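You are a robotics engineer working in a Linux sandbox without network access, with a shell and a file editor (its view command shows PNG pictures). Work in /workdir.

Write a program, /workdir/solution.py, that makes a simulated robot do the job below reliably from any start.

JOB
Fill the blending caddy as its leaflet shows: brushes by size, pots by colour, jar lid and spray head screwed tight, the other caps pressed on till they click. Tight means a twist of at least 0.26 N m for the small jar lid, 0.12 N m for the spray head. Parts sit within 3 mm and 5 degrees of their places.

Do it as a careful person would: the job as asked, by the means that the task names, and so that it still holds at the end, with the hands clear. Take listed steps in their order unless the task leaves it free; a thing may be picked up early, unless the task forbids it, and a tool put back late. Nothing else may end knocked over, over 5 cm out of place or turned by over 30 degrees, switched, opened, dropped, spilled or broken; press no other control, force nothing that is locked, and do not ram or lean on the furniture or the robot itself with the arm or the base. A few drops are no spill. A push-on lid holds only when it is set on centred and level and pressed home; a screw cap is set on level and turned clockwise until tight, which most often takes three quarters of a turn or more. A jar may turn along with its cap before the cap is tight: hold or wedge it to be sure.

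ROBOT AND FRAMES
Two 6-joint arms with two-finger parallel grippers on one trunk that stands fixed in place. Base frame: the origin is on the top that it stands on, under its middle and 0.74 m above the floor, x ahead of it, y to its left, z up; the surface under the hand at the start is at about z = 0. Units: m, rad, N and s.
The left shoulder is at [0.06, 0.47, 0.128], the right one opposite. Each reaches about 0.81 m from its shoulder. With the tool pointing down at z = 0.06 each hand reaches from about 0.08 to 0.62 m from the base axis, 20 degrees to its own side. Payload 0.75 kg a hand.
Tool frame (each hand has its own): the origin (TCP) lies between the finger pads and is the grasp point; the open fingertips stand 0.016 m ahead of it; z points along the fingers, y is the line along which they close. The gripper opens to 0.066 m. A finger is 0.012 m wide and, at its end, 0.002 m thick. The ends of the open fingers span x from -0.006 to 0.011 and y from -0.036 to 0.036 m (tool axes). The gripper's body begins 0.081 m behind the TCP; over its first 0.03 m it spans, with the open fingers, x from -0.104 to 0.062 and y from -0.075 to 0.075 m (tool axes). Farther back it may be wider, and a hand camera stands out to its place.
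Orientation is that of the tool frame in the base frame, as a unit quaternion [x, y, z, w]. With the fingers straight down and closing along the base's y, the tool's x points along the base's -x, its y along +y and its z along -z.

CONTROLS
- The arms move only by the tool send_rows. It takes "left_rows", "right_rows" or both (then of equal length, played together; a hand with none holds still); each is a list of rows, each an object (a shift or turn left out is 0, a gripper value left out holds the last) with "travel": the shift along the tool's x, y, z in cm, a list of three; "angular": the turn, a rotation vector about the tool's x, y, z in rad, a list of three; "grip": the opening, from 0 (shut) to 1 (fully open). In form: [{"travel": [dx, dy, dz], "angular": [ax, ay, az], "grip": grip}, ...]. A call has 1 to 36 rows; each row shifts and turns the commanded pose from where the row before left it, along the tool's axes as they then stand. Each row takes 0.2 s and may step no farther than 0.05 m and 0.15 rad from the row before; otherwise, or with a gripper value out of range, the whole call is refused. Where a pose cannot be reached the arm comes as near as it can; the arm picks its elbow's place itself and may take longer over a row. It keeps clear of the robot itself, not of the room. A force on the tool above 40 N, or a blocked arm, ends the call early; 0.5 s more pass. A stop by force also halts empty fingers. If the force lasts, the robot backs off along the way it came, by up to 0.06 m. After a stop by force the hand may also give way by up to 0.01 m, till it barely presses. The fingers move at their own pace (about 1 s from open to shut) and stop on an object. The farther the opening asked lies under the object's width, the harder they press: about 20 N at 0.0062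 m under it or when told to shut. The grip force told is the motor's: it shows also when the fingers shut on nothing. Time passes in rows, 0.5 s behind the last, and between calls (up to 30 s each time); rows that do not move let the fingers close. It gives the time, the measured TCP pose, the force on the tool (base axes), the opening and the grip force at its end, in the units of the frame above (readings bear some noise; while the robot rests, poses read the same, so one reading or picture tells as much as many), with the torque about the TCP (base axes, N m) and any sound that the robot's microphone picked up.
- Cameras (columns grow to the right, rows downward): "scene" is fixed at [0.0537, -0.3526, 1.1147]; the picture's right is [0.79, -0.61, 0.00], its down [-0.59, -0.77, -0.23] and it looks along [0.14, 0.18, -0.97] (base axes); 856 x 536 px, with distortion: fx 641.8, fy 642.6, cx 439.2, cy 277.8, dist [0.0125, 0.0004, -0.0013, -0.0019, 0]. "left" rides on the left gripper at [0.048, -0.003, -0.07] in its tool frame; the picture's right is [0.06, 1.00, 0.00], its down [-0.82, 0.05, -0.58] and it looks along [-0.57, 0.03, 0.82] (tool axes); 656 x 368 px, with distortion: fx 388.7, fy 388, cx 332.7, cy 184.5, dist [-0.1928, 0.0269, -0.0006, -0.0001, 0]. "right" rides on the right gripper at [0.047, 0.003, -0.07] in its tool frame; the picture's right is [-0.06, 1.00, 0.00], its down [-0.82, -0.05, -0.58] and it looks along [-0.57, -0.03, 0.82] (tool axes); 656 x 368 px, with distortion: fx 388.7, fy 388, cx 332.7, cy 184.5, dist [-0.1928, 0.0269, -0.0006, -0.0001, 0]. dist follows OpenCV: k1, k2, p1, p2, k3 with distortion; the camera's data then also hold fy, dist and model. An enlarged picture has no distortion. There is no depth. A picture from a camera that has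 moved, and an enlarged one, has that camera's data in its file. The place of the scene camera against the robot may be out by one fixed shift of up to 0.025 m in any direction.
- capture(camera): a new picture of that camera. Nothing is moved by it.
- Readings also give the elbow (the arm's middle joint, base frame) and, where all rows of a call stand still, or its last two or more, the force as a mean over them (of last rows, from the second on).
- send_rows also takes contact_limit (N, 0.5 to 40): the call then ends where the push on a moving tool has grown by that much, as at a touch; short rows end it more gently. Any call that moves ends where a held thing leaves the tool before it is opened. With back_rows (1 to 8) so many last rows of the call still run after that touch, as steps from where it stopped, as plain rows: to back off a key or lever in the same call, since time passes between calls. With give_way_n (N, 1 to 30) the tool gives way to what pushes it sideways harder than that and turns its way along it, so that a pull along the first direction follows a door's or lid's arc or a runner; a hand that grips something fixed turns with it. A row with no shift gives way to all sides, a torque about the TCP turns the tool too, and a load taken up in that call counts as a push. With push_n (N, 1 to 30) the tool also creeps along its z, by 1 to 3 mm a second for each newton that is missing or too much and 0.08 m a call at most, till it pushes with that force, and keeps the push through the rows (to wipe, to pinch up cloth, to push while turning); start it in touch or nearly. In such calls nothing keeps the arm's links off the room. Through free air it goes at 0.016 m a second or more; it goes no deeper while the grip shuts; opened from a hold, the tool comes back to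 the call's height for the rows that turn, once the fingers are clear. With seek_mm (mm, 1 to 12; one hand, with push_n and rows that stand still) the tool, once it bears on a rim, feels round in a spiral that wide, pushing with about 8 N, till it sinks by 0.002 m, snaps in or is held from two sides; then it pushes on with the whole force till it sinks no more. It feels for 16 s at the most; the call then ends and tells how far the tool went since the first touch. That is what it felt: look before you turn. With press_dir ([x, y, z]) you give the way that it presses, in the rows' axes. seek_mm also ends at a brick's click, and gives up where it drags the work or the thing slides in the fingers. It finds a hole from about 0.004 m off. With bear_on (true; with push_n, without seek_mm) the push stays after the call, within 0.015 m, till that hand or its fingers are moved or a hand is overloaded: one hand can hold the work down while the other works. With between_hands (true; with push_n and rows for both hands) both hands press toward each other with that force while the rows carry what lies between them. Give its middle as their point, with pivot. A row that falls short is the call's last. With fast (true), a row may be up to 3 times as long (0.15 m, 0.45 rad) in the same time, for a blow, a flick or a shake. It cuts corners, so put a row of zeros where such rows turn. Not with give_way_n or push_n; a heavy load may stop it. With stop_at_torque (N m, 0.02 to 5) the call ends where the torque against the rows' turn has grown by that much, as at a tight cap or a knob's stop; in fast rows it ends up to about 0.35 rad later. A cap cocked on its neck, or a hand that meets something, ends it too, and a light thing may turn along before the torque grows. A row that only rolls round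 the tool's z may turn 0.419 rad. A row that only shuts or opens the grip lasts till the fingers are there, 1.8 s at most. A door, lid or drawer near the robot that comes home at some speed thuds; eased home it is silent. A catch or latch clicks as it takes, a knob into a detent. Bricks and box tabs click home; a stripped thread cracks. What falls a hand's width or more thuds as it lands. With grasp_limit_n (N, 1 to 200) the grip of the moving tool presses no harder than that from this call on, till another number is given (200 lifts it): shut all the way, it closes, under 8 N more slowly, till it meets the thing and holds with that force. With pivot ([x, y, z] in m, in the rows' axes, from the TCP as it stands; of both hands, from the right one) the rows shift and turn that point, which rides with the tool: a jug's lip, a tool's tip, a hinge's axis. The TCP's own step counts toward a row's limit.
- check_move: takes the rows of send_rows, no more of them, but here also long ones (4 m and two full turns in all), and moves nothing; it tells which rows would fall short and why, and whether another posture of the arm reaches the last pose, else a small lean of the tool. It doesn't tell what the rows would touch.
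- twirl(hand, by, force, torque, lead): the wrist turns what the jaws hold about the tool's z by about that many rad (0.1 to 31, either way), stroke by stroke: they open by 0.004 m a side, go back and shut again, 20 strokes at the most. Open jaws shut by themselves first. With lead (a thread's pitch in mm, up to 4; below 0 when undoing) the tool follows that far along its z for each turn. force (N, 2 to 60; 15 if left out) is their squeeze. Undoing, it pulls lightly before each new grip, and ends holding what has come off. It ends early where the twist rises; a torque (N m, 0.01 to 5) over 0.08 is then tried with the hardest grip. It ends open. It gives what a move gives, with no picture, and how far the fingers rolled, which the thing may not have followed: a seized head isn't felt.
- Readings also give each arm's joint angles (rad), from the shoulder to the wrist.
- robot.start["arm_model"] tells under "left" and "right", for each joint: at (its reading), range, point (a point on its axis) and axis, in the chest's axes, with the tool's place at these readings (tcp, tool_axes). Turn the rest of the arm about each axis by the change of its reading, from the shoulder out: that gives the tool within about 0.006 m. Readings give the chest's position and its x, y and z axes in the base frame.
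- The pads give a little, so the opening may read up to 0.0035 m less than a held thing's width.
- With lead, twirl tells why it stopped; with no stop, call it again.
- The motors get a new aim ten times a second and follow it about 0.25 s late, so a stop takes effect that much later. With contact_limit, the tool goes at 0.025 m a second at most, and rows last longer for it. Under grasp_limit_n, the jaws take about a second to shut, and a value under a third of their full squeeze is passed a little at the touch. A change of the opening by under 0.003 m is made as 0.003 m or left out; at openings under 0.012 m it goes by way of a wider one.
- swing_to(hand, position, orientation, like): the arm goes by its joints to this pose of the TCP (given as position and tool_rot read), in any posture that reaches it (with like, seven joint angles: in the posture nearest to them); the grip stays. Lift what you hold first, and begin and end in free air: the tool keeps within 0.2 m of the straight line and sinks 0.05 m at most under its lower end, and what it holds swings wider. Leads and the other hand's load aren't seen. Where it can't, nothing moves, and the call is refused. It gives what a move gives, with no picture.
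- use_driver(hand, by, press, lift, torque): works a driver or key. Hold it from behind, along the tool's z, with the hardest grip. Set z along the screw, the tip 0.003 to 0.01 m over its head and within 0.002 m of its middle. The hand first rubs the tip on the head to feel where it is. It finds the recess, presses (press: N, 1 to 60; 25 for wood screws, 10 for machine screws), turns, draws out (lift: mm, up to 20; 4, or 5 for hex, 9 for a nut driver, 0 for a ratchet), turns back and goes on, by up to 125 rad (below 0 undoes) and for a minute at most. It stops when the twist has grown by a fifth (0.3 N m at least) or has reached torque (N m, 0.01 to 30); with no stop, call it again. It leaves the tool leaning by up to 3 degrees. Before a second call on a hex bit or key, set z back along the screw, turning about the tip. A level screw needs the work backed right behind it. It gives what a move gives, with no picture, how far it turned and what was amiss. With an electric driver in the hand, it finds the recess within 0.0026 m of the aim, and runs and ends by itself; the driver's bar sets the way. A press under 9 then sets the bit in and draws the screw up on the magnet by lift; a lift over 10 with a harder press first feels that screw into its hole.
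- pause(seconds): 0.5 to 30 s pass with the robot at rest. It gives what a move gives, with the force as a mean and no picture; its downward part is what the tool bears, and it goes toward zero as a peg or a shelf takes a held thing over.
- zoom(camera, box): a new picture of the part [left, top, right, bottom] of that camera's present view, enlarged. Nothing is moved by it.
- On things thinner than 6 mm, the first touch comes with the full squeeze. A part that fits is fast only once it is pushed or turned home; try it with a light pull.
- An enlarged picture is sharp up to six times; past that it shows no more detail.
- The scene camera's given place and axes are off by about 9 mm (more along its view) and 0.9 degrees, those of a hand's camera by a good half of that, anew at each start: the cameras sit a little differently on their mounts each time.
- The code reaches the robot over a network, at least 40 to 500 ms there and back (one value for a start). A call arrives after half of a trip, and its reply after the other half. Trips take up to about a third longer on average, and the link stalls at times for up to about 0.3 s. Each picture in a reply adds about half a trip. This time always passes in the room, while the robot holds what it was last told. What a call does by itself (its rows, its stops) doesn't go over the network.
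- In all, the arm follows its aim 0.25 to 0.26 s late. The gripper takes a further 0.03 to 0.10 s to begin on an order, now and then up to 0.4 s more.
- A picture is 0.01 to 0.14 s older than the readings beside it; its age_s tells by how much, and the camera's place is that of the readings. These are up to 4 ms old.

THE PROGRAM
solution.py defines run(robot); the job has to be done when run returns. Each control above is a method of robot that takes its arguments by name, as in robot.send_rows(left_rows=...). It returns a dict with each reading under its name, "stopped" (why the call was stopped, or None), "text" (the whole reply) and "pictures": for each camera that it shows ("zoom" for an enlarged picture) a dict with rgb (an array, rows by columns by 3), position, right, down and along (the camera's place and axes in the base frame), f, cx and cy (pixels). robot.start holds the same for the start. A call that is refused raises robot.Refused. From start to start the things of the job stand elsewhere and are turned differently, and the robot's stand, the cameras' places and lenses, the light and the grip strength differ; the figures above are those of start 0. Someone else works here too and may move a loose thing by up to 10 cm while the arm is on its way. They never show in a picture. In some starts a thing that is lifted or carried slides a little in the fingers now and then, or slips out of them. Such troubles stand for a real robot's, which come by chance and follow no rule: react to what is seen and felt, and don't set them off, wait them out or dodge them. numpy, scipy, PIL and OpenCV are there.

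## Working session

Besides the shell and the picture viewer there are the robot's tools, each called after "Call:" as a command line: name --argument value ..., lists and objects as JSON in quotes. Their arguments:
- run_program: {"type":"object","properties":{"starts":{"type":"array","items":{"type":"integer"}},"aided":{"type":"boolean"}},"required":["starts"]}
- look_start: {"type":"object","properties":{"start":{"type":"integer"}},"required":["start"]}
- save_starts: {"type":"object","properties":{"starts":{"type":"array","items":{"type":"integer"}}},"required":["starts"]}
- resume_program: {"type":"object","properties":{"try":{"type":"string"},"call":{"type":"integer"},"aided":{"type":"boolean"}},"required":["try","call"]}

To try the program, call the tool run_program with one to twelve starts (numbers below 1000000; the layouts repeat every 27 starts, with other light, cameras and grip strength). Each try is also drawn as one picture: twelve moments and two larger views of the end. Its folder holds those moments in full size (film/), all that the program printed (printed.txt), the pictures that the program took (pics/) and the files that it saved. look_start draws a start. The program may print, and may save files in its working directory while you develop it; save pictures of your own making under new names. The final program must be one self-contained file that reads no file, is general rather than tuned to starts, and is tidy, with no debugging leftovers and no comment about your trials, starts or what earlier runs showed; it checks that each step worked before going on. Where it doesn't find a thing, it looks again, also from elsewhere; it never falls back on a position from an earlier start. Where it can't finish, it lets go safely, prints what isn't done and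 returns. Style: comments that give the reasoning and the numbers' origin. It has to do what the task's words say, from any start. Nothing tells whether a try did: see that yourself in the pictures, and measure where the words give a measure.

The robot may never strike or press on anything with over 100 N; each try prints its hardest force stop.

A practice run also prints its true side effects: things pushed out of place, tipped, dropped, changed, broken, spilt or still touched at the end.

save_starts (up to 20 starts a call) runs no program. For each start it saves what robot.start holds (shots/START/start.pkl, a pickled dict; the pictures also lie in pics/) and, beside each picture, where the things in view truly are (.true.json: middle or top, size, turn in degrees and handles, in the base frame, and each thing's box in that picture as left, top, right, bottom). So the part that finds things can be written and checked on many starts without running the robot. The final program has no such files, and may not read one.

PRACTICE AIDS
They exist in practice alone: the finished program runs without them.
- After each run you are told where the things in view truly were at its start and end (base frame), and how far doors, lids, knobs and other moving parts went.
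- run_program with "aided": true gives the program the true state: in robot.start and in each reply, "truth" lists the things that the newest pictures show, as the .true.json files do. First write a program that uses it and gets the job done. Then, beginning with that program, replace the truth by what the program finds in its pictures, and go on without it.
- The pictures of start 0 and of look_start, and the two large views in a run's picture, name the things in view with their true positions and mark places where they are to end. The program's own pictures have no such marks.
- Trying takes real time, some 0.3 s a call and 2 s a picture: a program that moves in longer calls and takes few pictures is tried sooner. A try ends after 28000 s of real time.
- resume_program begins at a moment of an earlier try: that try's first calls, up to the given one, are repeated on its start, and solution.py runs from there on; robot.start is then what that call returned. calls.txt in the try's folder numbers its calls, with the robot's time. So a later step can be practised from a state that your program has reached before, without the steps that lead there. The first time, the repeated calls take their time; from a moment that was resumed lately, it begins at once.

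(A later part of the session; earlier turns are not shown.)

View /workdir/tmp/m.png

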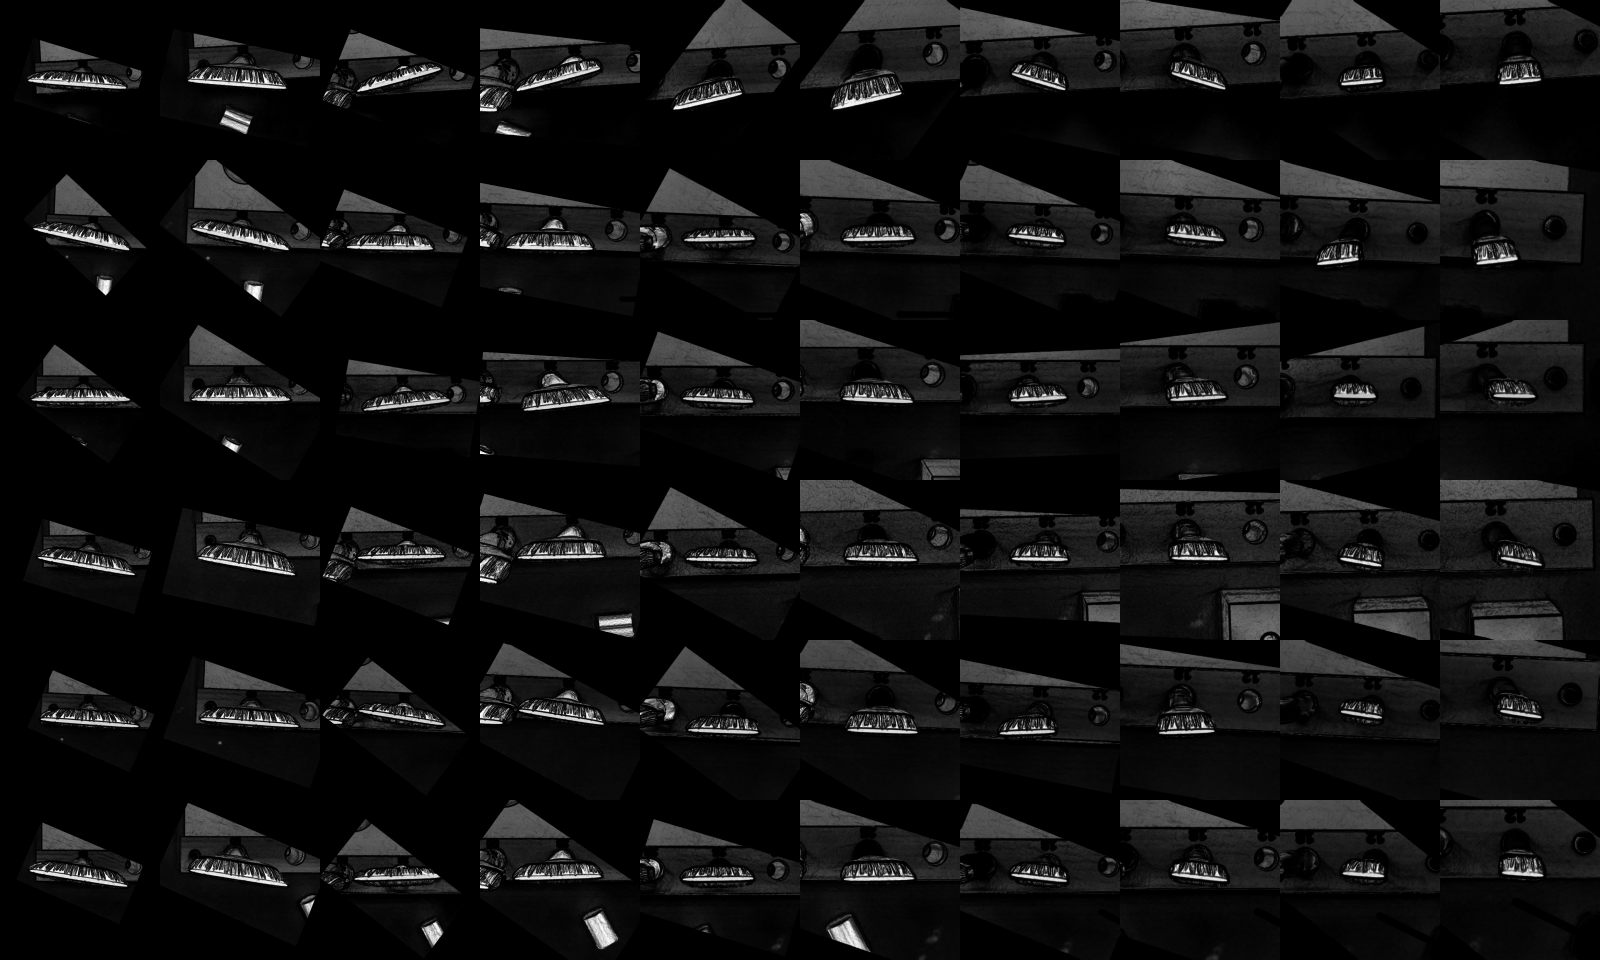

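```bash
cd /workdir; ls; wc -l src/*.py; cp -r src tmp/src_c14a; cat src/10_head.py; cat src/90_job.py
```

```text
build.py
data
dev
pics
runs
shots
solution.py
src
start0
tmp
   116 src/10_head.py
   319 src/20_arm.py
   264 src/30_view.py
   411 src/40_shapes.py
   170 src/50_space.py
   104 src/60_find.py
   182 src/65_relief.py
   329 src/70_cell.py
   354 src/80_hands.py
   394 src/90_job.py
  2643 total
"""Fill the blending caddy as its leaflet shows."""
import collections
import contextlib
import copy
import itertools

import cv2
import numpy as np
from scipy.linalg import block_diag
from scipy.optimize import least_squares
from scipy.spatial import cKDTree
from scipy.spatial.transform import Rotation

MM = 1e-3
DEG = np.pi / 180
X, Y, Z = np.eye(3)


class Trouble(Exception):
    """A step did not work out; the text says what was seen or felt."""


# ------------------------------------------------------------------------------------------------
# Poses are 4 x 4 matrices. Nearly everything takes stacks of them, so that many are tried at once.
# ------------------------------------------------------------------------------------------------

def shift(offset):
    offset = np.asarray(offset, float)
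    pose = np.broadcast_to(np.eye(4), offset.shape[:-1] + (4, 4)).copy()
    pose[..., :3, 3] = offset
    return pose


def turn(axis, angle):
    """Turn about the x, y or z axis (axis = 0, 1, 2)."""
    angle = np.asarray(angle, float)
    pose = shift(np.zeros(angle.shape + (3,)))
    a, b = (axis + 1) % 3, (axis + 2) % 3
    pose[..., a, a] = pose[..., b, b] = np.cos(angle)
    pose[..., b, a] = np.sin(angle)
    pose[..., a, b] = -np.sin(angle)
    return pose


def twist(vector):
    """Pose from a rotation vector followed by a shift (six numbers)."""
    vector = np.asarray(vector, float)
    pose = shift(vector[..., 3:])
    pose[..., :3, :3] = Rotation.from_rotvec(vector[..., :3].reshape(-1, 3)).as_matrix().reshape(
        vector.shape[:-1] + (3, 3))
    return pose


def untwist(pose):
    turns = Rotation.from_matrix(pose[..., :3, :3].reshape(-1, 3, 3)).as_rotvec()
    return np.concatenate([turns.reshape(pose.shape[:-2] + (3,)), pose[..., :3, 3]], -1)


def inverse(pose):
    back = np.zeros_like(pose)
    back[..., :3, :3] = np.swapaxes(pose[..., :3, :3], -1, -2)
    back[..., :3, 3] = -(back[..., :3, :3] @ pose[..., :3, 3:])[..., 0]
    back[..., 3, 3] = 1
    return back


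def moved(pose, points):
    """Points (n x 3) carried by one pose or by each of a stack."""
    return points @ np.swapaxes(pose[..., :3, :3], -1, -2) + pose[..., None, :3, 3]


def spot(pose, point):
    return pose[..., :3, :3] @ np.asarray(point, float) + pose[..., :3, 3]


def length(vector):
    return np.linalg.norm(vector, axis=-1)


def unit(vector):
    return vector / (length(vector)[..., None] + 1e-12)


def angle_between(a, b):
    return np.arctan2(length(np.cross(a, b)), np.sum(a * b, -1))


def swing(a, b):
    """The shortest turn that takes direction a to direction b."""
    vector = unit(np.cross(a, b)) * angle_between(a, b)[..., None]
    return twist(np.concatenate([vector, 0 * vector], -1))


def about(point, pose):
    """The same turn, made about a point."""
    return shift(point) @ pose @ shift(-np.asarray(point))


def heading(vector):
    return np.arctan2(vector[..., 1], vector[..., 0])


def wrapped(angle):
    return (angle + np.pi) % (2 * np.pi) - np.pi


def grid(*axes):
    """All combinations of the given values, one per row."""
    return np.stack(np.meshgrid(*axes, indexing='ij'), -1).reshape(-1, len(axes)).astype(float)


def circle(count):
    angles = np.arange(count) * 2 * np.pi / count
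    return np.c_[np.cos(angles), np.sin(angles), 0 * angles]


# ------------------------------------------------------------------------------------------------
# Seating parts, pressing caps on and screwing them tight
# ------------------------------------------------------------------------------------------------

# Where to try next, around the aim, if a part has landed on a rim. Holes are 1 mm wider than parts.
NUDGES = np.vstack([1.3 * MM * circle(5)[[0, 2, 4, 1, 3]], 2.6 * MM * circle(7)[[0, 3, 6, 2, 5, 1, 4]]])
# The way of a collar onto a neck whose rim it has landed on: aside and up from there (mm) and its
# tilt (deg). Tipped, one side of it goes down beside the neck, is drawn against it and stood up.
HOOK = np.array([(0, 4, 0), (4.5, 3, 12), (4.5, 1, 12), (4.5, -0.5, 12), (4.5, -2, 12), (2.5, -2, 12), (0.5, -2, 12),
                 (-1.5, -2, 12), (-3.5, -2, 12), (-3.5, -1.5, 8.4), (-3.5, -1.5, 4.8), (-3.5, -1.5, 1.2),
                 (-3.5, -1.5, -2.4), (-3.5, -3.5, -2.4), (0, -4, 0)])
FOOT_HOLD = 4 * MM * Z     # the TCP on a vessel's axis when the fingertips reach 20 mm up from its foot
ROLL = 130 * DEG           # one stroke of the wrist


class Unscrewed(Trouble):
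    """A cap has come up without its vessel."""


def downward(force):
    return np.r_[-force * Z, 0, 0, 0]


def clicked(arm):
    return 'snap' in arm.heard or 'click' in arm.heard


class Fitter(Hands):

    def aim(self, arm, seat):
        """One picture shows the held part and the caddy. It gives the tool pose for a seat in it."""
        view = self.picture(arm)
        if self.sight_held(arm, view) < arm.held.bar:
            raise Trouble(f'the {arm.held.name} does not sit in the fingers as it should')
        return self.tool_for(arm, self.sight_caddy(arm, view) @ seat)

    def press(self, arm, tool):
        """Push a cap down, harder and harder, till it clicks. That takes 8 to 12 N if it is centred."""
        for force in (8, 13, 18):
            if not clicked(arm):
                arm.guide(shift((arm.tool - tool)[2, 3] * Z) @ tool, touching=True, load=downward(force))
        arm.guide(shift((arm.tool - tool)[2, 3] * Z) @ tool, touching=True)
        arm.held.snaps = not clicked(arm)

    def settle(self, arm, tool, touch):
        """Lower the held part till it rests, and tell whether it is in."""
        part = arm.held
        height = self.descend(arm, tool, touch)
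        if part.snaps and height < part.gates[-1] + 3 * MM:
            self.press(arm, tool)
            return not part.snaps
        return DEEPEST < height < part.rest

    def tap(self, arm, tool, rim):
        """Lift the held part off a rim and set it down again at a new aim."""
        for pose in (shift((arm.tool - tool)[:3, 3] * [1, 1, 0]) @ tool, tool):
            arm.guide(shift((rim + 5 * MM) * Z) @ pose)
        return self.settle(arm, tool, rim + MM)

    def hook(self, arm, tool, rim):
        """Work the spray head's collar over the neck, from a side on which there is room to tip it."""
        base, sides = shift(rim * Z) @ tool, circle(8)[:, None]
        aside, up, tilt = HOOK.T[..., None]
        lips = (base @ arm.grasp)[:3, 3] + 10.5 * MM * sides    # the collar's inner radius
        tilts = twist(tilt * DEG * np.dstack([np.cross(Z, sides), 0 * sides]))
        ways = shift((aside * sides + up * Z) * MM) @ about(lips, tilts) @ base
        space = Space(arm, self.obstacles(arm, self.parts[arm.held.vessel]), arm.opening)
        room = space.room(arm.angles_for(ways)).min(1)
        way = ways[np.argmax(np.minimum(room, 6 * MM) + self.random.uniform(0, 2 * MM, len(room)))]
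        if room.max() > 0:
            arm.follow(arm.line(*way[:2]), speed=0.5, free=False)
            for pose, angle in zip(way[2:], tilt[2:, 0]):
                arm.guide(pose, touching=angle < 6)
        return self.settle(arm, tool, rim)

    def work_in(self, arm, tool):
        """Get the held part off the rim that it has landed on, and in. It tells whether that worked."""
        part, rim = arm.held, (arm.tool - tool)[2, 3]
        if not 0 < rim < part.gates[0] + 4 * MM:
            return False
        if rim < part.gates[-1] + 4 * MM and part.shape is SPRAY_HEAD:
            return any(self.hook(arm, shift(nudge) @ tool, rim) for nudge in (0 * Z, 0 * Z, *NUDGES[:5]))
        if rim < part.gates[-1] + 4 * MM and (part.snaps or part.vessel):
            # Feeling round for the way in overshoots about as far as it had to go.
            arm.seek()
            tool = shift((arm.tool - tool)[:3, 3] * [0.5, 0.5, 0]) @ tool
            return self.settle(arm, tool, (arm.tool - tool)[2, 3])
        # Anything taller than a cap would swing in the fingers under that much force.
        return any(self.tap(arm, shift(nudge) @ tool, rim) for nudge in NUDGES)

    def insert(self, arm, seat):
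        """Lower the held part through its gates. If it does not go in, raise it and aim afresh."""
        part, arm.heard = arm.held, ''
        doubt = 5 * MM if isinstance(part.shape, Brush) else MM    # how well its lower end is known
        for _ in range(3):
            tool = self.aim(arm, seat)
            if self.settle(arm, tool, part.gates[0] + doubt) or self.work_in(arm, tool):
                return
            arm.follow(arm.line(shift((part.gates[0] + LIFT) * Z) @ tool), speed=0.5)
        raise Trouble(f'the {part.name} does not go in')

    def put_down(self, arm, stop):
        if not self.over_seat(arm.held, stop):
            return super().put_down(arm, stop)
        seat = inverse(self.caddy) @ stop
        self.carry(arm, stop)
        self.insert(arm, seat)
        self.release(arm, self.caddy @ seat)

    def run_down(self, arm):
        """Turn a cap clockwise on a vessel in its well, pressing lightly, stroke by stroke."""
        cap, base = arm.held, arm.tool
        centre, middle = (base @ arm.grasp)[:3, 3], 24
        turns = np.arange(-middle, middle + 1) * 5 * DEG
        angles = arm.angles_for(about(centre, turn(2, turns)) @ base)
        opening = arm.hold.width + 10 * MM
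        free = Space(arm, self.obstacles(arm, self.parts[cap.vessel]), opening).room(angles) > 4 * MM
        smooth = abs(np.diff(angles, axis=0)).max(1) < 0.3
        first = middle + int(np.cumprod(free[middle + 1:] & smooth[middle:]).sum())
        last = middle - int(np.cumprod(free[middle - 1::-1] & smooth[middle - 1::-1]).sum())
        if first - last < 4:
            raise Trouble(f'there is no room to turn the {cap.name}')
        at, turned, sunk = middle, 0, 0
        thread = max(centre[2] - self.seat_of(cap)[2, 3], 0)    # if the hand sinks more, it has slid down the cap

        def poses(indices):
            return shift(sunk * Z) @ about(centre, turn(2, turns[indices])) @ base

        # By 330 degrees the thread has surely taken, and the vessel begins to turn along.
        while turned < 330 * DEG:
            if at > last:
                arm.follow(arm.line(*poses(np.arange(at, last - 1, -1))), speed=0.5, free=False, load=downward(7))
                turned, sunk = turned + turns[at] - turns[last], max((arm.tool - base)[2, 3], -thread)
                arm.guide(poses(last), touching=True)
            at = first if turned < 330 * DEG else middle
            arm.grip(opening)
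            arm.follow(arm.line(*poses(np.arange(last, at + 1))))
            arm.guide(poses(at))
            arm.guide(poses(at))
            arm.grip(0)
            if not arm.holds_its_width():
                raise Trouble(f'the fingers lost the {cap.name}')

    @contextlib.contextmanager
    def joined(self, arm):
        """Take the held cap and its vessel for one part. If the other hand then finds no vessel
        under the cap, the thread has not taken, and they are two again."""
        cap, hold, grasp, origin = arm.held, arm.hold, arm.grasp, arm.origin
        if not cap.vessel:
            yield
            return
        vessel, apart, lower = self.parts[cap.vessel], dict(vars(cap)), shift(-CAPPED[cap.shape].height * Z)
        cap.join(vessel)
        arm.hold, arm.origin, vessel.pose = hold.at(inverse(lower) @ hold.pose), vessel.pose, None
        arm.first_grasp = arm.grasp = grasp @ lower
        try:
            yield
        except Unscrewed:
            vars(cap).update(apart)
            arm.hold, arm.first_grasp, arm.grasp, arm.origin = hold, grasp, grasp, origin
            vessel.pose, vessel.lost, vessel.seated = self.seat_of(vessel), True, False
            raise

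    def meeting(self, arm, helper):
        """Postures in which one hand holds a vessel about level and the other is ready to take its foot."""
        side = np.sign(helper.shoulder[1, 3])
        x, y, z, yaw, tilt, spin = grid([0.3, 0.36, 0.42], [-0.04, 0.04], [0.26, 0.33], [-20, 0, 20],
                                        [80, 90, 100], np.arange(12) * 30).T
        vessels = shift(np.c_[x, y, z]) @ turn(2, yaw * DEG) @ turn(0, side * tilt * DEG) @ turn(2, spin * DEG)
        holding = arm.angles_for(vessels @ inverse(arm.grasp))
        # The helper's wrist rolls round the vessel's axis, so any roll will do to begin with.
        ready = solve_angles(inverse(helper.base) @ vessels @ shift(FOOT_HOLD - BACK_OFF * Z))
        ready[:, 5] = -ROLL / 2
        with self.imagined(parked=helper):
            room = self.space(arm).room(holding)
        with self.imagined(parked=arm):
            stroke = ready[:, None] + np.linspace(0, ROLL, 5)[:, None] * np.eye(6)[5]
            room = np.minimum(room, self.space(helper, FULL_OPENING).room(stroke).min(1))
        merit = np.where(room > 0.015, arm.ease(holding) + helper.ease(ready) + np.minimum(ready[:, 4], 0.8)
                         - 0.5 * span(holding, arm.angles), -9)
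        best = merit.argmax()
        if merit[best] == -9:
            raise Trouble('there is no room for the hands to meet')
        return holding[best], ready[best]

    def sight_foot(self, helper, vessel, pose):
        """The two arms disagree by up to 5 mm, so the helper looks for itself."""
        fit = Fit([self.picture(helper)], vessel.shape, pose, [0.004, 0.004, 1e-4, 3 * MM, 3 * MM, 2 * MM],
                  (25, 14, 9, 5, 3, 2))
        return fit.pose if fit.share > 0.4 else pose

    def centre_on_foot(self, helper, pose):
        """Put the open fingers round the foot of a vessel, along its axis."""
        now = helper.tool
        tool = shift(spot(pose, FOOT_HOLD) - now[:3, 3]) @ about(now[:3, 3], swing(now[:3, 2], pose[:3, 2])) @ now
        tool = tool @ shift(-MM * X)    # a little toward the middle of the pads
        if length((tool - now)[:3, 3]) > 0.02:
            helper.follow(helper.line(tool @ shift(-0.03 * Z), tool @ shift(-6 * MM * Z)), speed=0.7)
            helper.guide(tool @ shift(-3 * MM * Z))
        helper.guide(tool)
        helper.guide(tool)

    def twist_tight(self, arm, helper):
        """Roll the held vessel against its cap in steps. It tells the greatest lasting twist.

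        The moment read includes the wrist's friction, which is measured with open fingers first.
        A running thread bumps every 30 degrees, so only a twist that lasts that long counts.
        """
        vessel, lasting = arm.held, [0]
        pose = self.sight_foot(helper, vessel, arm.tool @ arm.grasp)
        helper.hold = Hold(helper, None, vessel.shape.foot, FULL_OPENING)
        self.centre_on_foot(helper, pose)
        for _ in range(6):
            pose = self.sight_foot(helper, vessel, pose)
            self.centre_on_foot(helper, pose)
            friction = np.mean([helper.roll(0.06) for _ in range(3)][1:])
            helper.grip(0)
            if not helper.holds_its_width():
                raise (Unscrewed if helper.opening < 6 * MM else Trouble)(f'the {helper.name} hand found no foot to hold')
            twists, done = [0, 0], False
            while helper.readings[5] < ROLL / 2 and not done:
                twists.append(helper.roll(0.13) - friction)
                lasting.append(max(np.median(twists[-4:]), min(twists[-2:]) - 0.05))
                # From about 0.15 N m over the twist asked, the cap rolls out of the other hand.
                done = lasting[-1] > vessel.tight + 0.09 or np.sum(np.array(lasting) > vessel.tight + 0.04) > 5
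            helper.roll(-0.03)
            if done:
                break
            helper.grip(FULL_OPENING)
            helper.roll(-ROLL / 2 - helper.readings[5])
        self.back_off(helper)
        return max(lasting)

    def tighten(self, arm):
        """A vessel turns along in its well long before its cap is tight. So it is lifted out by
        the cap, the other hand takes its foot and twists it tight, and it is put back."""
        helper, vessel = self.other(arm), arm.held
        arm.follow(arm.line(shift((CADDY.TOP - CADDY.FLOOR + LIFT) * Z) @ arm.tool), speed=0.5)
        with self.joined(arm):
            self.sight_held(arm, self.picture(arm))
            holding, ready = self.meeting(arm, helper)
            self.go(arm, holding)
            self.go(helper, ready, FULL_OPENING)
            # The twist read is up to a fifth too high.
            if self.twist_tight(arm, helper) < 1.2 * vessel.tight:
                raise Trouble(f'the {vessel.name} does not get tight')
        vessel.tight = 0
        self.park(helper)
        self.carry(arm, self.seat_of(vessel))
        self.insert(arm, vessel.seat)


# ------------------------------------------------------------------------------------------------
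# The job
# ------------------------------------------------------------------------------------------------

ATTEMPTS = 8


class Job(Fitter):

    def is_home(self, part):
        """Whether a part is done with and in its seat. The seats leave no more play than the 3 mm and
        5 degrees allowed, so the limits only have to tell inside from outside, whatever a picture misses."""
        off = inverse(self.seat_of(part)) @ part.pose
        facing = np.cos(heading(off[:3, 0]) - part.shape.spins).max()
        return (not part.tight and not part.snaps and length(off[:3, 3]) < 7 * MM
                and min(off[2, 2], facing) > np.cos(8 * DEG))

    def seen_seated(self, views, part, bar):
        """Measure a part that has been left in its seat, and tell whether it is still there."""
        fit = Fit(views, part.shape, part.pose, [0.025, 0.025, 0.02, 2 * MM, 2 * MM, MM], (12, 8, 5, 3, 2),
                  self.things(part), part.pose @ shift(part.shape.top / 3 * Z))
        if len(fit.hits) < 10 * len(views):    # it is all but hidden
            return True
        part.pose = fit.pose
        return merit_of(fit, views, part, 0.9) > bar and self.is_home(part)

    def install(self, part):
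        """Bring a part into its seat, make it fast, and look whether it stays there."""
        if not self.is_home(part):
            arm = self.fetch(part)
            # What is taken in its seat isn't pulled out: a cap may be half fast, and a brush only needs turning.
            if not self.over_seat(part, arm.origin):
                self.lift(arm)
                self.carry(arm, self.seat_of(part))
            self.insert(arm, part.seat)
            if part.vessel:
                self.run_down(arm)
            if part.tight:
                self.tighten(arm)
            self.release(arm, self.seat_of(part))
            if not self.seen_seated([self.picture(arm)], part, part.bar):
                raise Trouble(f'the {part.name} is not seen in its seat')
        part.seated = True

    def stage(self, part):
        """The brushes will stand 0.2 m high. What they would cut off is moved out beforehand."""
        with self.imagined(self.later(part)):
            late = self.best_take(part)
        if len(part.shape.rests) and late < EASY and self.best_take(part) > late + 0.3:
            self.relay(part, *self.plan_relay(part))

    def recover(self, skip):
        """After trouble, find out what the hands hold, and free them."""
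        for arm in self.arms:
            if arm.hold is not None:
                arm.take_hold()
            if arm.held is not None and not arm.holds_its_width():
                part, pose, arm.held = arm.held, arm.tool @ arm.grasp, None
                part.pose = pose if self.over_seat(part, pose) else shift(arm.tool[:3, 3] * [1, 1, 0]) @ part.shape.attitudes[0]
            if arm.held is None and arm.hold is not None:
                self.back_off(arm)
        for arm in self.arms:
            if arm.held is not None:
                with contextlib.suppress(Trouble):
                    self.lift(arm)
                self.park(self.other(arm))
                self.set_aside(arm, skip)

    def free_hands(self):
        for skip in range(4):
            try:
                return self.recover(skip)
            except (Trouble, self.robot.Refused) as trouble:
                print(f'Trouble: {trouble}.')
        for arm in self.arms:
            if arm.held is not None:
                self.let_down(arm)

    def attempt(self, step, part):
        """Try a step with a part, and tell whether it went without trouble. After trouble, neither
        the part nor the caddy is taken to be where it was."""
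        try:
            if self.jostled:
                self.find_caddy()
            if part.lost:
                self.search(part)
            step(part)
            return True
        except (Trouble, self.robot.Refused) as trouble:
            print(f'Trouble: {trouble}.')
            self.jostled = part.lost = True
            part.bar *= 0.7    # if a poor look raised a false alarm, it must not do so for ever
            self.free_hands()
            return False

    def to_do(self):
        return [part for part in self.parts.values() if not part.seated]

    def prepare(self):
        """Find everything, and clear the way."""
        self.calibrate()
        self.take_stock()
        for part in sorted(self.to_do(), key=lambda part: not part.lost):
            any(self.attempt(self.stage, part) for _ in range(3))

    def fill(self):
        attempts = collections.Counter()
        while self.to_do():
            part = self.to_do()[0]
            if attempts[part] == ATTEMPTS:
                raise Trouble(f'{ATTEMPTS} attempts with the {part.name} have failed')
            attempts[part] += 1
            self.attempt(self.install, part)

    def look_again(self):
        """Later work may have knocked a part out of its seat."""
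        self.find_caddy()
        parts = [part for part in self.parts.values() if part.pose is not None]
        views = self.look_round(parts, 6)
        for part in parts:
            part.seated = self.seen_seated(views, part, 0.1)
            part.lost = not part.seated

    def withdraw(self):
        """Leave both hands clear."""
        for arm in self.arms:
            with contextlib.suppress(Trouble, self.robot.Refused):
                self.park(arm)


def run(robot):
    job = Job(robot)
    try:
        job.prepare()
        job.fill()
        job.look_again()
        job.fill()
    except (Trouble, robot.Refused) as trouble:
        print(f'Giving up: {trouble}.')
    job.withdraw()
    missing = [part.name for part in job.to_do()]
    print('Not done: ' + ', '.join(missing) + '.' if missing else 'The caddy is filled.')
```

```bash
cd /workdir; cat src/80_hands.py
```

```text
# ------------------------------------------------------------------------------------------------
# Choosing how to hold a part and where to put it meanwhile
# ------------------------------------------------------------------------------------------------

BACK_OFF = 55 * MM          # from here the hand camera shows a part whole, between the open fingers
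LIFT = 35 * MM              # how far a part is raised over what it stood on or in, before it travels
GAPS = 7 * MM, 4 * MM, 2.5 * MM    # between each open finger and the part: as a rule, and in tight places
EASY = 4                    # the merit of an access with some 5 mm of room, well within reach


class Hold:
    """How an arm holds a part: the tool's pose in the part's frame (while planning, a stack of
    them), the width between the pads, and how far the fingers open for it."""

    def __init__(self, arm, pose, width, gap, cost=0):
        self.arm, self.pose, self.width, self.gap, self.cost = arm, pose, width, gap, cost
        self.opening = min(width + 2 * gap, FULL_OPENING)

    def at(self, pose):
        return Hold(self.arm, pose, self.width, self.gap)


class Move:
    """A hold that suits both ends of a part's way, with the merit of each and the arm's ease at the goal."""

    def __init__(self, hold, take, leave, ease):
        self.hold, self.take, self.leave, self.ease = hold, take, leave, ease


def with_stroke(merit):
    """The merit of each spin for a screw cap, which needs room to be turned from there."""
    stroke = sum(np.cumprod([np.roll(merit > 0, way * step, -1) for step in (1, 2, 3, 4)], 0).sum(0) for way in (-1, 1))
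    return np.where((merit > 0) & (stroke > 1), merit + 0.4 * stroke, -9)


class Planner(Workplace):

    def over_seat(self, part, pose):
        return length((pose - self.seat_of(part))[:2, 3]) < 6 * MM and pose[2, 2] > 0.99

    def lift_for(self, part, pose):
        """The way up that a part has to go from a pose: along its axis out of its seat, or out of the block."""
        off = (pose - self.seat_of(part))[:3, 3]
        lift = LIFT + part.shape.reach * np.sin(SWING) * (part.shape is BRIDGE)
        if length(off[:2]) < 0.025 and pose[2, 2] > 0.9:
            return (lift + max(part.gates[0] - off[2], -0.015)) * pose[:3, 2]
        return (lift - part.shape.bottom * max(pose[2, 2], 0)) * Z

    def later(self, part):
        """Where the parts before this one will be when its turn has come."""
        earlier = itertools.takewhile(lambda other: other is not part, self.parts.values())
        return {other: self.seat_of(other) for other in earlier if not other.seated}

    def access(self, part, hold, pose):
        """How good it is to take or leave a part at a pose (under 0: impossible), for each of its
        spins, and the postures there: backed off along the fingers, at the part, and raised."""
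        arm, lift = hold.arm, self.lift_for(part, pose)
        tools = pose @ turn(2, part.shape.spins) @ hold.pose[..., None, :, :]
        stations = np.stack([tools @ shift(-BACK_OFF * Z), tools @ shift(-BACK_OFF / 2 * Z), tools,
                             shift(lift / 2) @ tools, shift(lift) @ tools], -3)
        angles = arm.angles_for(stations)
        angles[~(abs(np.diff(angles, axis=-2)).max((-2, -1)) < 0.45)] = np.nan
        with self.imagined(parked=self.other(arm)):
            space = Space(arm, self.obstacles(arm, part), hold.opening)
        room = space.room(angles[..., 2, :], floor=False)
        room[room > MM] = space.room(angles[room > MM], floor=False).min(-1)
        lean = np.arccos(np.clip(-tools[..., 2, 2], -1, 1))
        off_centre = length(spot(hold.pose, PAD)[..., None, :2])
        merit = (2 + np.minimum(room / 0.012, 1) + np.minimum(room / 0.004, 1) + arm.ease(angles).min(-1)
                 - 0.5 * lean ** 2 - off_centre / 0.08 - hold.cost)
        return np.where(room > MM, merit, -9), angles[..., ::2, :]

    def takes(self, part, seating=False):
        """The holds in which a part can be taken from where it is, each with its access. Only a
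        shape's first kind of hold is firm enough for seating it."""
        shape, found = part.shape, []
        # Far out, a part may seem to be up to 3 mm in the table.
        pose = shift(max(-corners_of(shape, part.pose)[:, 2].min(), 0) * Z) @ part.pose
        for kinds in (shape.holds[:1 if seating else None], shape.rescues):
            for arm, (poses, width) in itertools.product(self.arms, kinds):
                for rank, gap in enumerate(GAPS):
                    hold = Hold(arm, poses, width, gap, 0.6 * (poses is not shape.holds[0][0]) + 0.4 * rank)
                    merit, angles = self.access(part, hold, pose)
                    usable = merit.max(1) > 0
                    if usable.any():
                        hold.pose = poses[usable]
                        found.append((hold, merit[usable], angles[usable]))
                    if merit.max() > EASY:
                        break
            if found:
                break
        return found

    def best_take(self, part):
        return max([merit.max() for _, merit, _ in self.takes(part)], default=0)

    def plan(self, part, takes, goal):
        """The best move of a part to a goal in one of these holds, or None."""
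        ranked = []
        for hold, take, here in takes:
            arm = hold.arm
            leave, there = self.access(part, hold, goal)
            worth = with_stroke(leave) if part.vessel and self.over_seat(part, goal) else leave
            # A hold is worth more if the camera sees the part's lower end in it and looks down, though
            # not right along a vessel, whose foot it would hide.
            arm.lens.pose, cameras = arm.mount, hold.pose @ arm.mount
            rows = arm.lens.pixels(spot(inverse(hold.pose), part.shape.bottom * Z))[0][:, 1]
            sight = (1.5 * (abs(rows / arm.lens.size[1] - 0.5) < 0.45) - 0.5 * cameras[:, 2, 2]
                     - 0.7 * (part.shape in VESSELS) * (length(cameras[:, :2, 3]) < 0.04))
            merit = (take[:, :, None] + worth[:, None] + sight[:, None, None] - 0.3 * span(here[:, :, None, 0], arm.angles)
                     - 0.8 * span(here[:, :, None, 2], there[:, None, :, 2]))
            merit = np.where((take[:, :, None] > 0) & (worth[:, None] > 0), merit, 0)
            for which, first, second in zip(*np.unravel_index(np.argsort(-merit, None)[:3], merit.shape)):
                if merit[which, first, second] > 0:
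                    move = Move(hold.at(turn(2, part.shape.spins[first]) @ hold.pose[which]), take[which, first],
                                leave[which, second], arm.ease(there[which, second, 1]))
                    ranked.append((merit[which, first, second], move, here[which, first, 2], there[which, second, 2]))
        for _, move, start, end in sorted(ranked, key=lambda one: -one[0])[:4]:
            arm = move.hold.arm
            with self.imagined(parked=self.other(arm)), contextlib.suppress(Trouble):
                self.laden_space(part, move.hold, inverse(move.hold.pose), part.pose).route(start, end)
                return move
        return None

    def stopovers(self, part, near):
        """The poses at free places on the table, the most promising place first: within easy reach
        of the right arm, which the caddy is nearer to, and of the arm that is near."""
        with self.imagined(self.later(part)):
            solids = self.furniture() + self.things(part)
        solids += self.things(part)
        places = grid(np.arange(0.04, 0.56, 0.01), np.arange(-0.5, 0.2, 0.01), [0])
        free = np.min([solid.distance(places + 0.01 * Z) for solid in solids]
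                      + [cKDTree(self.clutter).query(places[:, :2])[0] - 0.01], 0) - part.shape.radius
        tall = np.min([solid.distance(places + 0.15 * Z) for solid in solids], 0)
        right, other = (length(places - arm.shoulder[:3, 3]) for arm in (self.right, near))
        merit = (np.minimum(free, 0.05) + 0.3 * np.minimum(tall, 0.16) - 0.2 * np.maximum(right - 0.5, 0)
                 - 0.2 * np.maximum(other - 0.52, 0) - np.maximum(0.27 - right, 0))
        merit[free < 0.012 - 0.7 * part.shape.bottom] = -9
        for _ in range(10):
            best = merit.argmax()
            if merit[best] > -9:
                merit[length(places - places[best]) < 0.04] = -9
                yield shift(places[best]) @ part.shape.rests

    def plan_relay(self, part):
        """A move to a pose from which a part can be taken to its seat when its turn has come, and that pose."""
        takes, found = self.takes(part), []
        if not takes:
            raise Trouble(f'neither hand can get at the {part.name}')
        near = max(takes, key=lambda take: take[1].max())[0].arm
        # A brush's stopover is its own socket, in which it is then turned.
        places = [self.seat_of(part) @ yaws(15, 180)[1:]] if isinstance(part.shape, Brush) else self.stopovers(part, near)
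        for count, stops in enumerate(places):
            for stop in stops:
                move = self.plan(part, takes, stop)
                if move is None:
                    continue
                with self.imagined({**self.later(part), part: stop}):
                    onward = self.plan(part, self.takes(part, True), self.seat_of(part))
                if onward is not None:
                    lacking = np.maximum([min(EASY, move.take) - move.leave, EASY - onward.take, 0.5 - onward.ease], 0).sum()
                    found.append((lacking, move, stop))
                    if not lacking:
                        return move, stop
            if found and count >= 2:
                break
        if not found:
            raise Trouble(f'there is no way to bring the {part.name} within reach')
        return min(found, key=lambda one: one[0])[1:]


# ------------------------------------------------------------------------------------------------
# Taking a part and putting it down
# ------------------------------------------------------------------------------------------------

RESTING = 2.5 * MM      # in free air the hand lags by 2.2 mm at most; at this lag it presses with some 4 N
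DEEPEST = -9 * MM       # lower than this under its goal, the fingers would meet what the part should


def pinched(grasp, hold):
    """The fingers push a part to their middle and square to them; it can only slide and swing."""
    slip = untwist(shift(-PAD) @ grasp @ hold @ shift(PAD)) * [0, 1, 0, 1, 0, 1]
    return shift(PAD) @ twist(slip) @ shift(-PAD) @ inverse(hold)


class Hands(Planner):

    def sight_part(self, view, part):
        """Measure a part afresh. It rests on something, so its height and tilt are nearly known."""
        shape = part.shape
        frame, spread = resting_freedom(shape, part.pose)
        slides = np.arange(-12, 13, 1.5) * MM
        yaws = [0] if part.pose[2, 2] > 0.99 and shape is not BRIDGE else slides[::2] / shape.reach
        fit = fit_around([view], shape, part.pose, frame, grid([0], [0], yaws, slides, slides, [0]), spread,
                         self.things(part))
        if merit_of(fit, [view], part, 0.9) < part.bar:
            raise Trouble(f'the {part.name} is not where it was')
        return fit.pose

    def take(self, part, hold):
        """Look at a part from close by, and shut the fingers on it."""
        arm = hold.arm
        if len(part.shape.spins) > 2:
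            # A round part has no front, so its y may as well be the line that the fingers close along.
            spin = turn(2, heading(hold.pose[:3, 1]) - np.pi / 2)
            part.pose, hold = part.pose @ spin, hold.at(inverse(spin) @ hold.pose)
        self.park(self.other(arm))
        self.go(arm, arm.angles_for(part.pose @ hold.pose @ shift(-BACK_OFF * Z)), hold.opening)
        part.pose, arm.hold = self.sight_part(self.picture(arm), part), hold
        tool = part.pose @ hold.pose
        arm.follow(arm.line(tool @ shift(-0.03 * Z), tool @ shift(-9 * MM * Z)), speed=0.7)
        for back in (6, 3, 0, 0, 0):
            arm.guide(tool @ shift(-back * MM * Z))
            miss = length(arm.tool[:3, 3] - spot(tool, -back * MM * Z))
            if miss > 6.5 * MM:    # in free air it stays under 5.5 mm
                raise Trouble(f'the fingers have run into something at the {part.name}')
            if not back and miss < 1.3 * MM:
                break
        arm.grip(0)
        if not arm.holds_its_width():
            raise Trouble(f'the fingers closed to {arm.opening / MM:.0f} mm on the {part.name}')
        arm.held, arm.grasp = part, pinched(inverse(arm.tool) @ part.pose, hold.pose)
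        arm.first_grasp, arm.origin, part.pose = arm.grasp, part.pose, None
        return arm

    def lift(self, arm):
        """Raise the held part straight up, and the last 20 mm of the way to where it has most room."""
        lift = self.lift_for(arm.held, arm.tool @ arm.grasp)
        ends = shift(lift + 0.012 * np.vstack([0 * Z, circle(8)])) @ arm.tool
        best = np.minimum(self.space(arm).room(arm.angles_for(ends)), 0.008).argmax()
        arm.follow(arm.line(shift(lift - 0.02 * unit(lift)) @ arm.tool, ends[best]), speed=0.6)

    def sight_held(self, arm, view):
        """Measure how a part sits in the fingers. It may have slid or swung, but not toward a finger.
        It tells the share of its edges that were found."""
        shape = arm.held.shape
        if shape is OVERCAP:
            shape = Squeezed(shape, min((arm.opening + 0.5 * MM) / arm.hold.width, 1))
        slides, swings = np.arange(-9, 10, 1.5) * MM, np.arange(-24, 25, 2) * (1.8 if shape is BRIDGE else 1) * DEG
        fit = fit_around([view], shape, view.tool @ arm.first_grasp, view.tool @ shift(PAD),
                         grid([0], swings, [0], slides, [0], slides),
                         np.r_[np.minimum([0.015, 0.025, 0.015], MM / arm.held.shape.reach), MM, 0.4 * MM, MM])
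        arm.grasp = inverse(view.tool) @ fit.pose
        return fit.share

    def sight_caddy(self, arm, view):
        """The caddy as seen from where the hand is, which also takes out what calibration left.
        A picture that shows little of it is good for this place only."""
        fit = Fit([view], CADDY, self.caddy, [1e-4, 1e-4, 0.004, 1.2 * MM, 1.2 * MM, 0.4 * MM], (6, 4, 3, 2),
                  self.things(CADDY) + arm.cargo(), shift(view.tool[:3, 3] * [1, 1, 0]))
        if len(fit.hits) > 30 and fit.share < 1.5 * arm.held.bar:
            raise Trouble('the caddy is not where it was')
        if fit.count > 35:
            self.move_caddy(fit.pose)
        return fit.pose if fit.count > 15 else self.caddy

    def tool_for(self, arm, goal):
        """The tool pose, nearest to the present one, at which the held part is at the goal."""
        shape, now = arm.held.shape, arm.tool @ arm.grasp
        if len(shape.spins) > 2:
            goal = shift(goal[:3, 3] - now[:3, 3]) @ about(now[:3, 3], swing(now[:3, 2], goal[:3, 2])) @ now
        else:
            goals = goal @ turn(2, shape.spins)
            goal = goals[np.argmax(goals[:, :3, 0] @ now[:3, 0])]
        return goal @ inverse(arm.grasp)

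    def carry(self, arm, goal):
        """Bring the held part over its goal. If it turns out to have swung in the fingers, the hand
        has to go elsewhere for that."""
        for _ in range(2):
            merit, angles = self.access(arm.held, arm.hold.at(inverse(arm.grasp)), goal)
            if merit.max() < 0:
                merit, angles = self.access(arm.held, arm.hold, goal)
            if merit.max() < 0:
                raise Trouble(f'the {arm.held.name} cannot be put down as it is held')
            worth = np.maximum(merit, with_stroke(merit)) if arm.held.vessel else merit
            self.go(arm, angles[np.argmax(np.where(merit > 0, worth - 0.8 * span(angles[:, 2], arm.angles), -99)), 2])
            planned = arm.grasp
            self.sight_held(arm, self.picture(arm))
            if angle_between(planned[:3, 2], arm.grasp[:3, 2]) < 6 * DEG:
                break

    def descend(self, arm, tool, touch):
        """Lower the held part in short steps till it rests on something, which it may from the height
        touch on. It tells how high over its goal it has stayed; at DEEPEST it has met nothing."""
        start = min(arm.tool[2, 3] - tool[2, 3], touch + 8 * MM)
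        way = arm.line(shift(start * Z) @ tool)
        if span(way[0], way[-1]) > 6 * MM:
            arm.follow(way, speed=0.5, free=False)
        height, lag = start, 0
        while height > DEEPEST - RESTING:
            height -= MM if height < touch and lag > RESTING / 2 else 2 * MM
            lag = arm.guide(shift(height * Z) @ tool, touching=height < touch)
            if height < touch and lag > RESTING:
                arm.guide(shift((height + lag) * Z) @ tool, touching=True)
                return height + lag
        return DEEPEST

    def back_off(self, arm):
        """Open the fingers and draw them back, as far as there is room."""
        arm.grip(arm.hold.opening)
        arm.hold = None
        tools = arm.tool @ shift(-np.linspace(0, BACK_OFF, 12)[:, None] * Z)
        room = self.space(arm).room(arm.angles_for(tools), floor=False)
        count = np.cumprod(room > np.clip(room[0], -0.02, 0) - 3 * MM).sum()
        if count > 1:
            arm.follow(arm.line(tools[count - 1]), speed=0.7)

    def release(self, arm, pose):
        arm.held.pose, arm.held = pose, None
        self.back_off(arm)

    def put_down(self, arm, stop):
        self.carry(arm, stop)
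        if self.descend(arm, self.tool_for(arm, stop), 4 * MM) > 8 * MM:
            self.clutter = np.vstack([self.clutter, stop[:2, 3]])
            raise Trouble(f'something is in the way under the {arm.held.name}')
        self.release(arm, stop)

    def set_aside(self, arm, skip):
        """Put the held part on the table, leaving out some places, or else back where it came from."""
        part, hold = arm.held, arm.hold.at(inverse(arm.grasp))
        stops = (stop for stops in self.stopovers(part, arm) for stop in stops if self.access(part, hold, stop)[0].max() > 0)
        self.put_down(arm, next(itertools.islice(stops, skip, None), arm.origin))

    def let_down(self, arm):
        """The last resort: lower the held part where it is till it rests on something, and let go."""
        lowest = min(solid.low[2] for solid in arm.cargo())
        self.descend(arm, shift(-lowest * Z) @ arm.tool, lowest + MM)
        self.release(arm, arm.tool @ arm.grasp)

    def relay(self, part, move, stop):
        arm = self.take(part, move.hold)
        self.lift(arm)
        self.put_down(arm, stop)

    def fetch(self, part):
        """Take a part in a hold that it can be seated in, by way of a stopover if need be. With the
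        arm nearly stretched, its aim scatters too much for the caddy's holes."""
        move = self.plan(part, self.takes(part, True), self.seat_of(part))
        if move is None or move.ease < 0.5 and len(part.shape.rests):
            try:
                relay = self.plan_relay(part)
            except Trouble:
                if move is None:
                    raise
            else:
                self.relay(part, *relay)
                move = self.plan(part, self.takes(part, True), self.seat_of(part))
        if move is None:
            raise Trouble(f'the {part.name} cannot be brought to its place')
        return self.take(part, move.hold)
```

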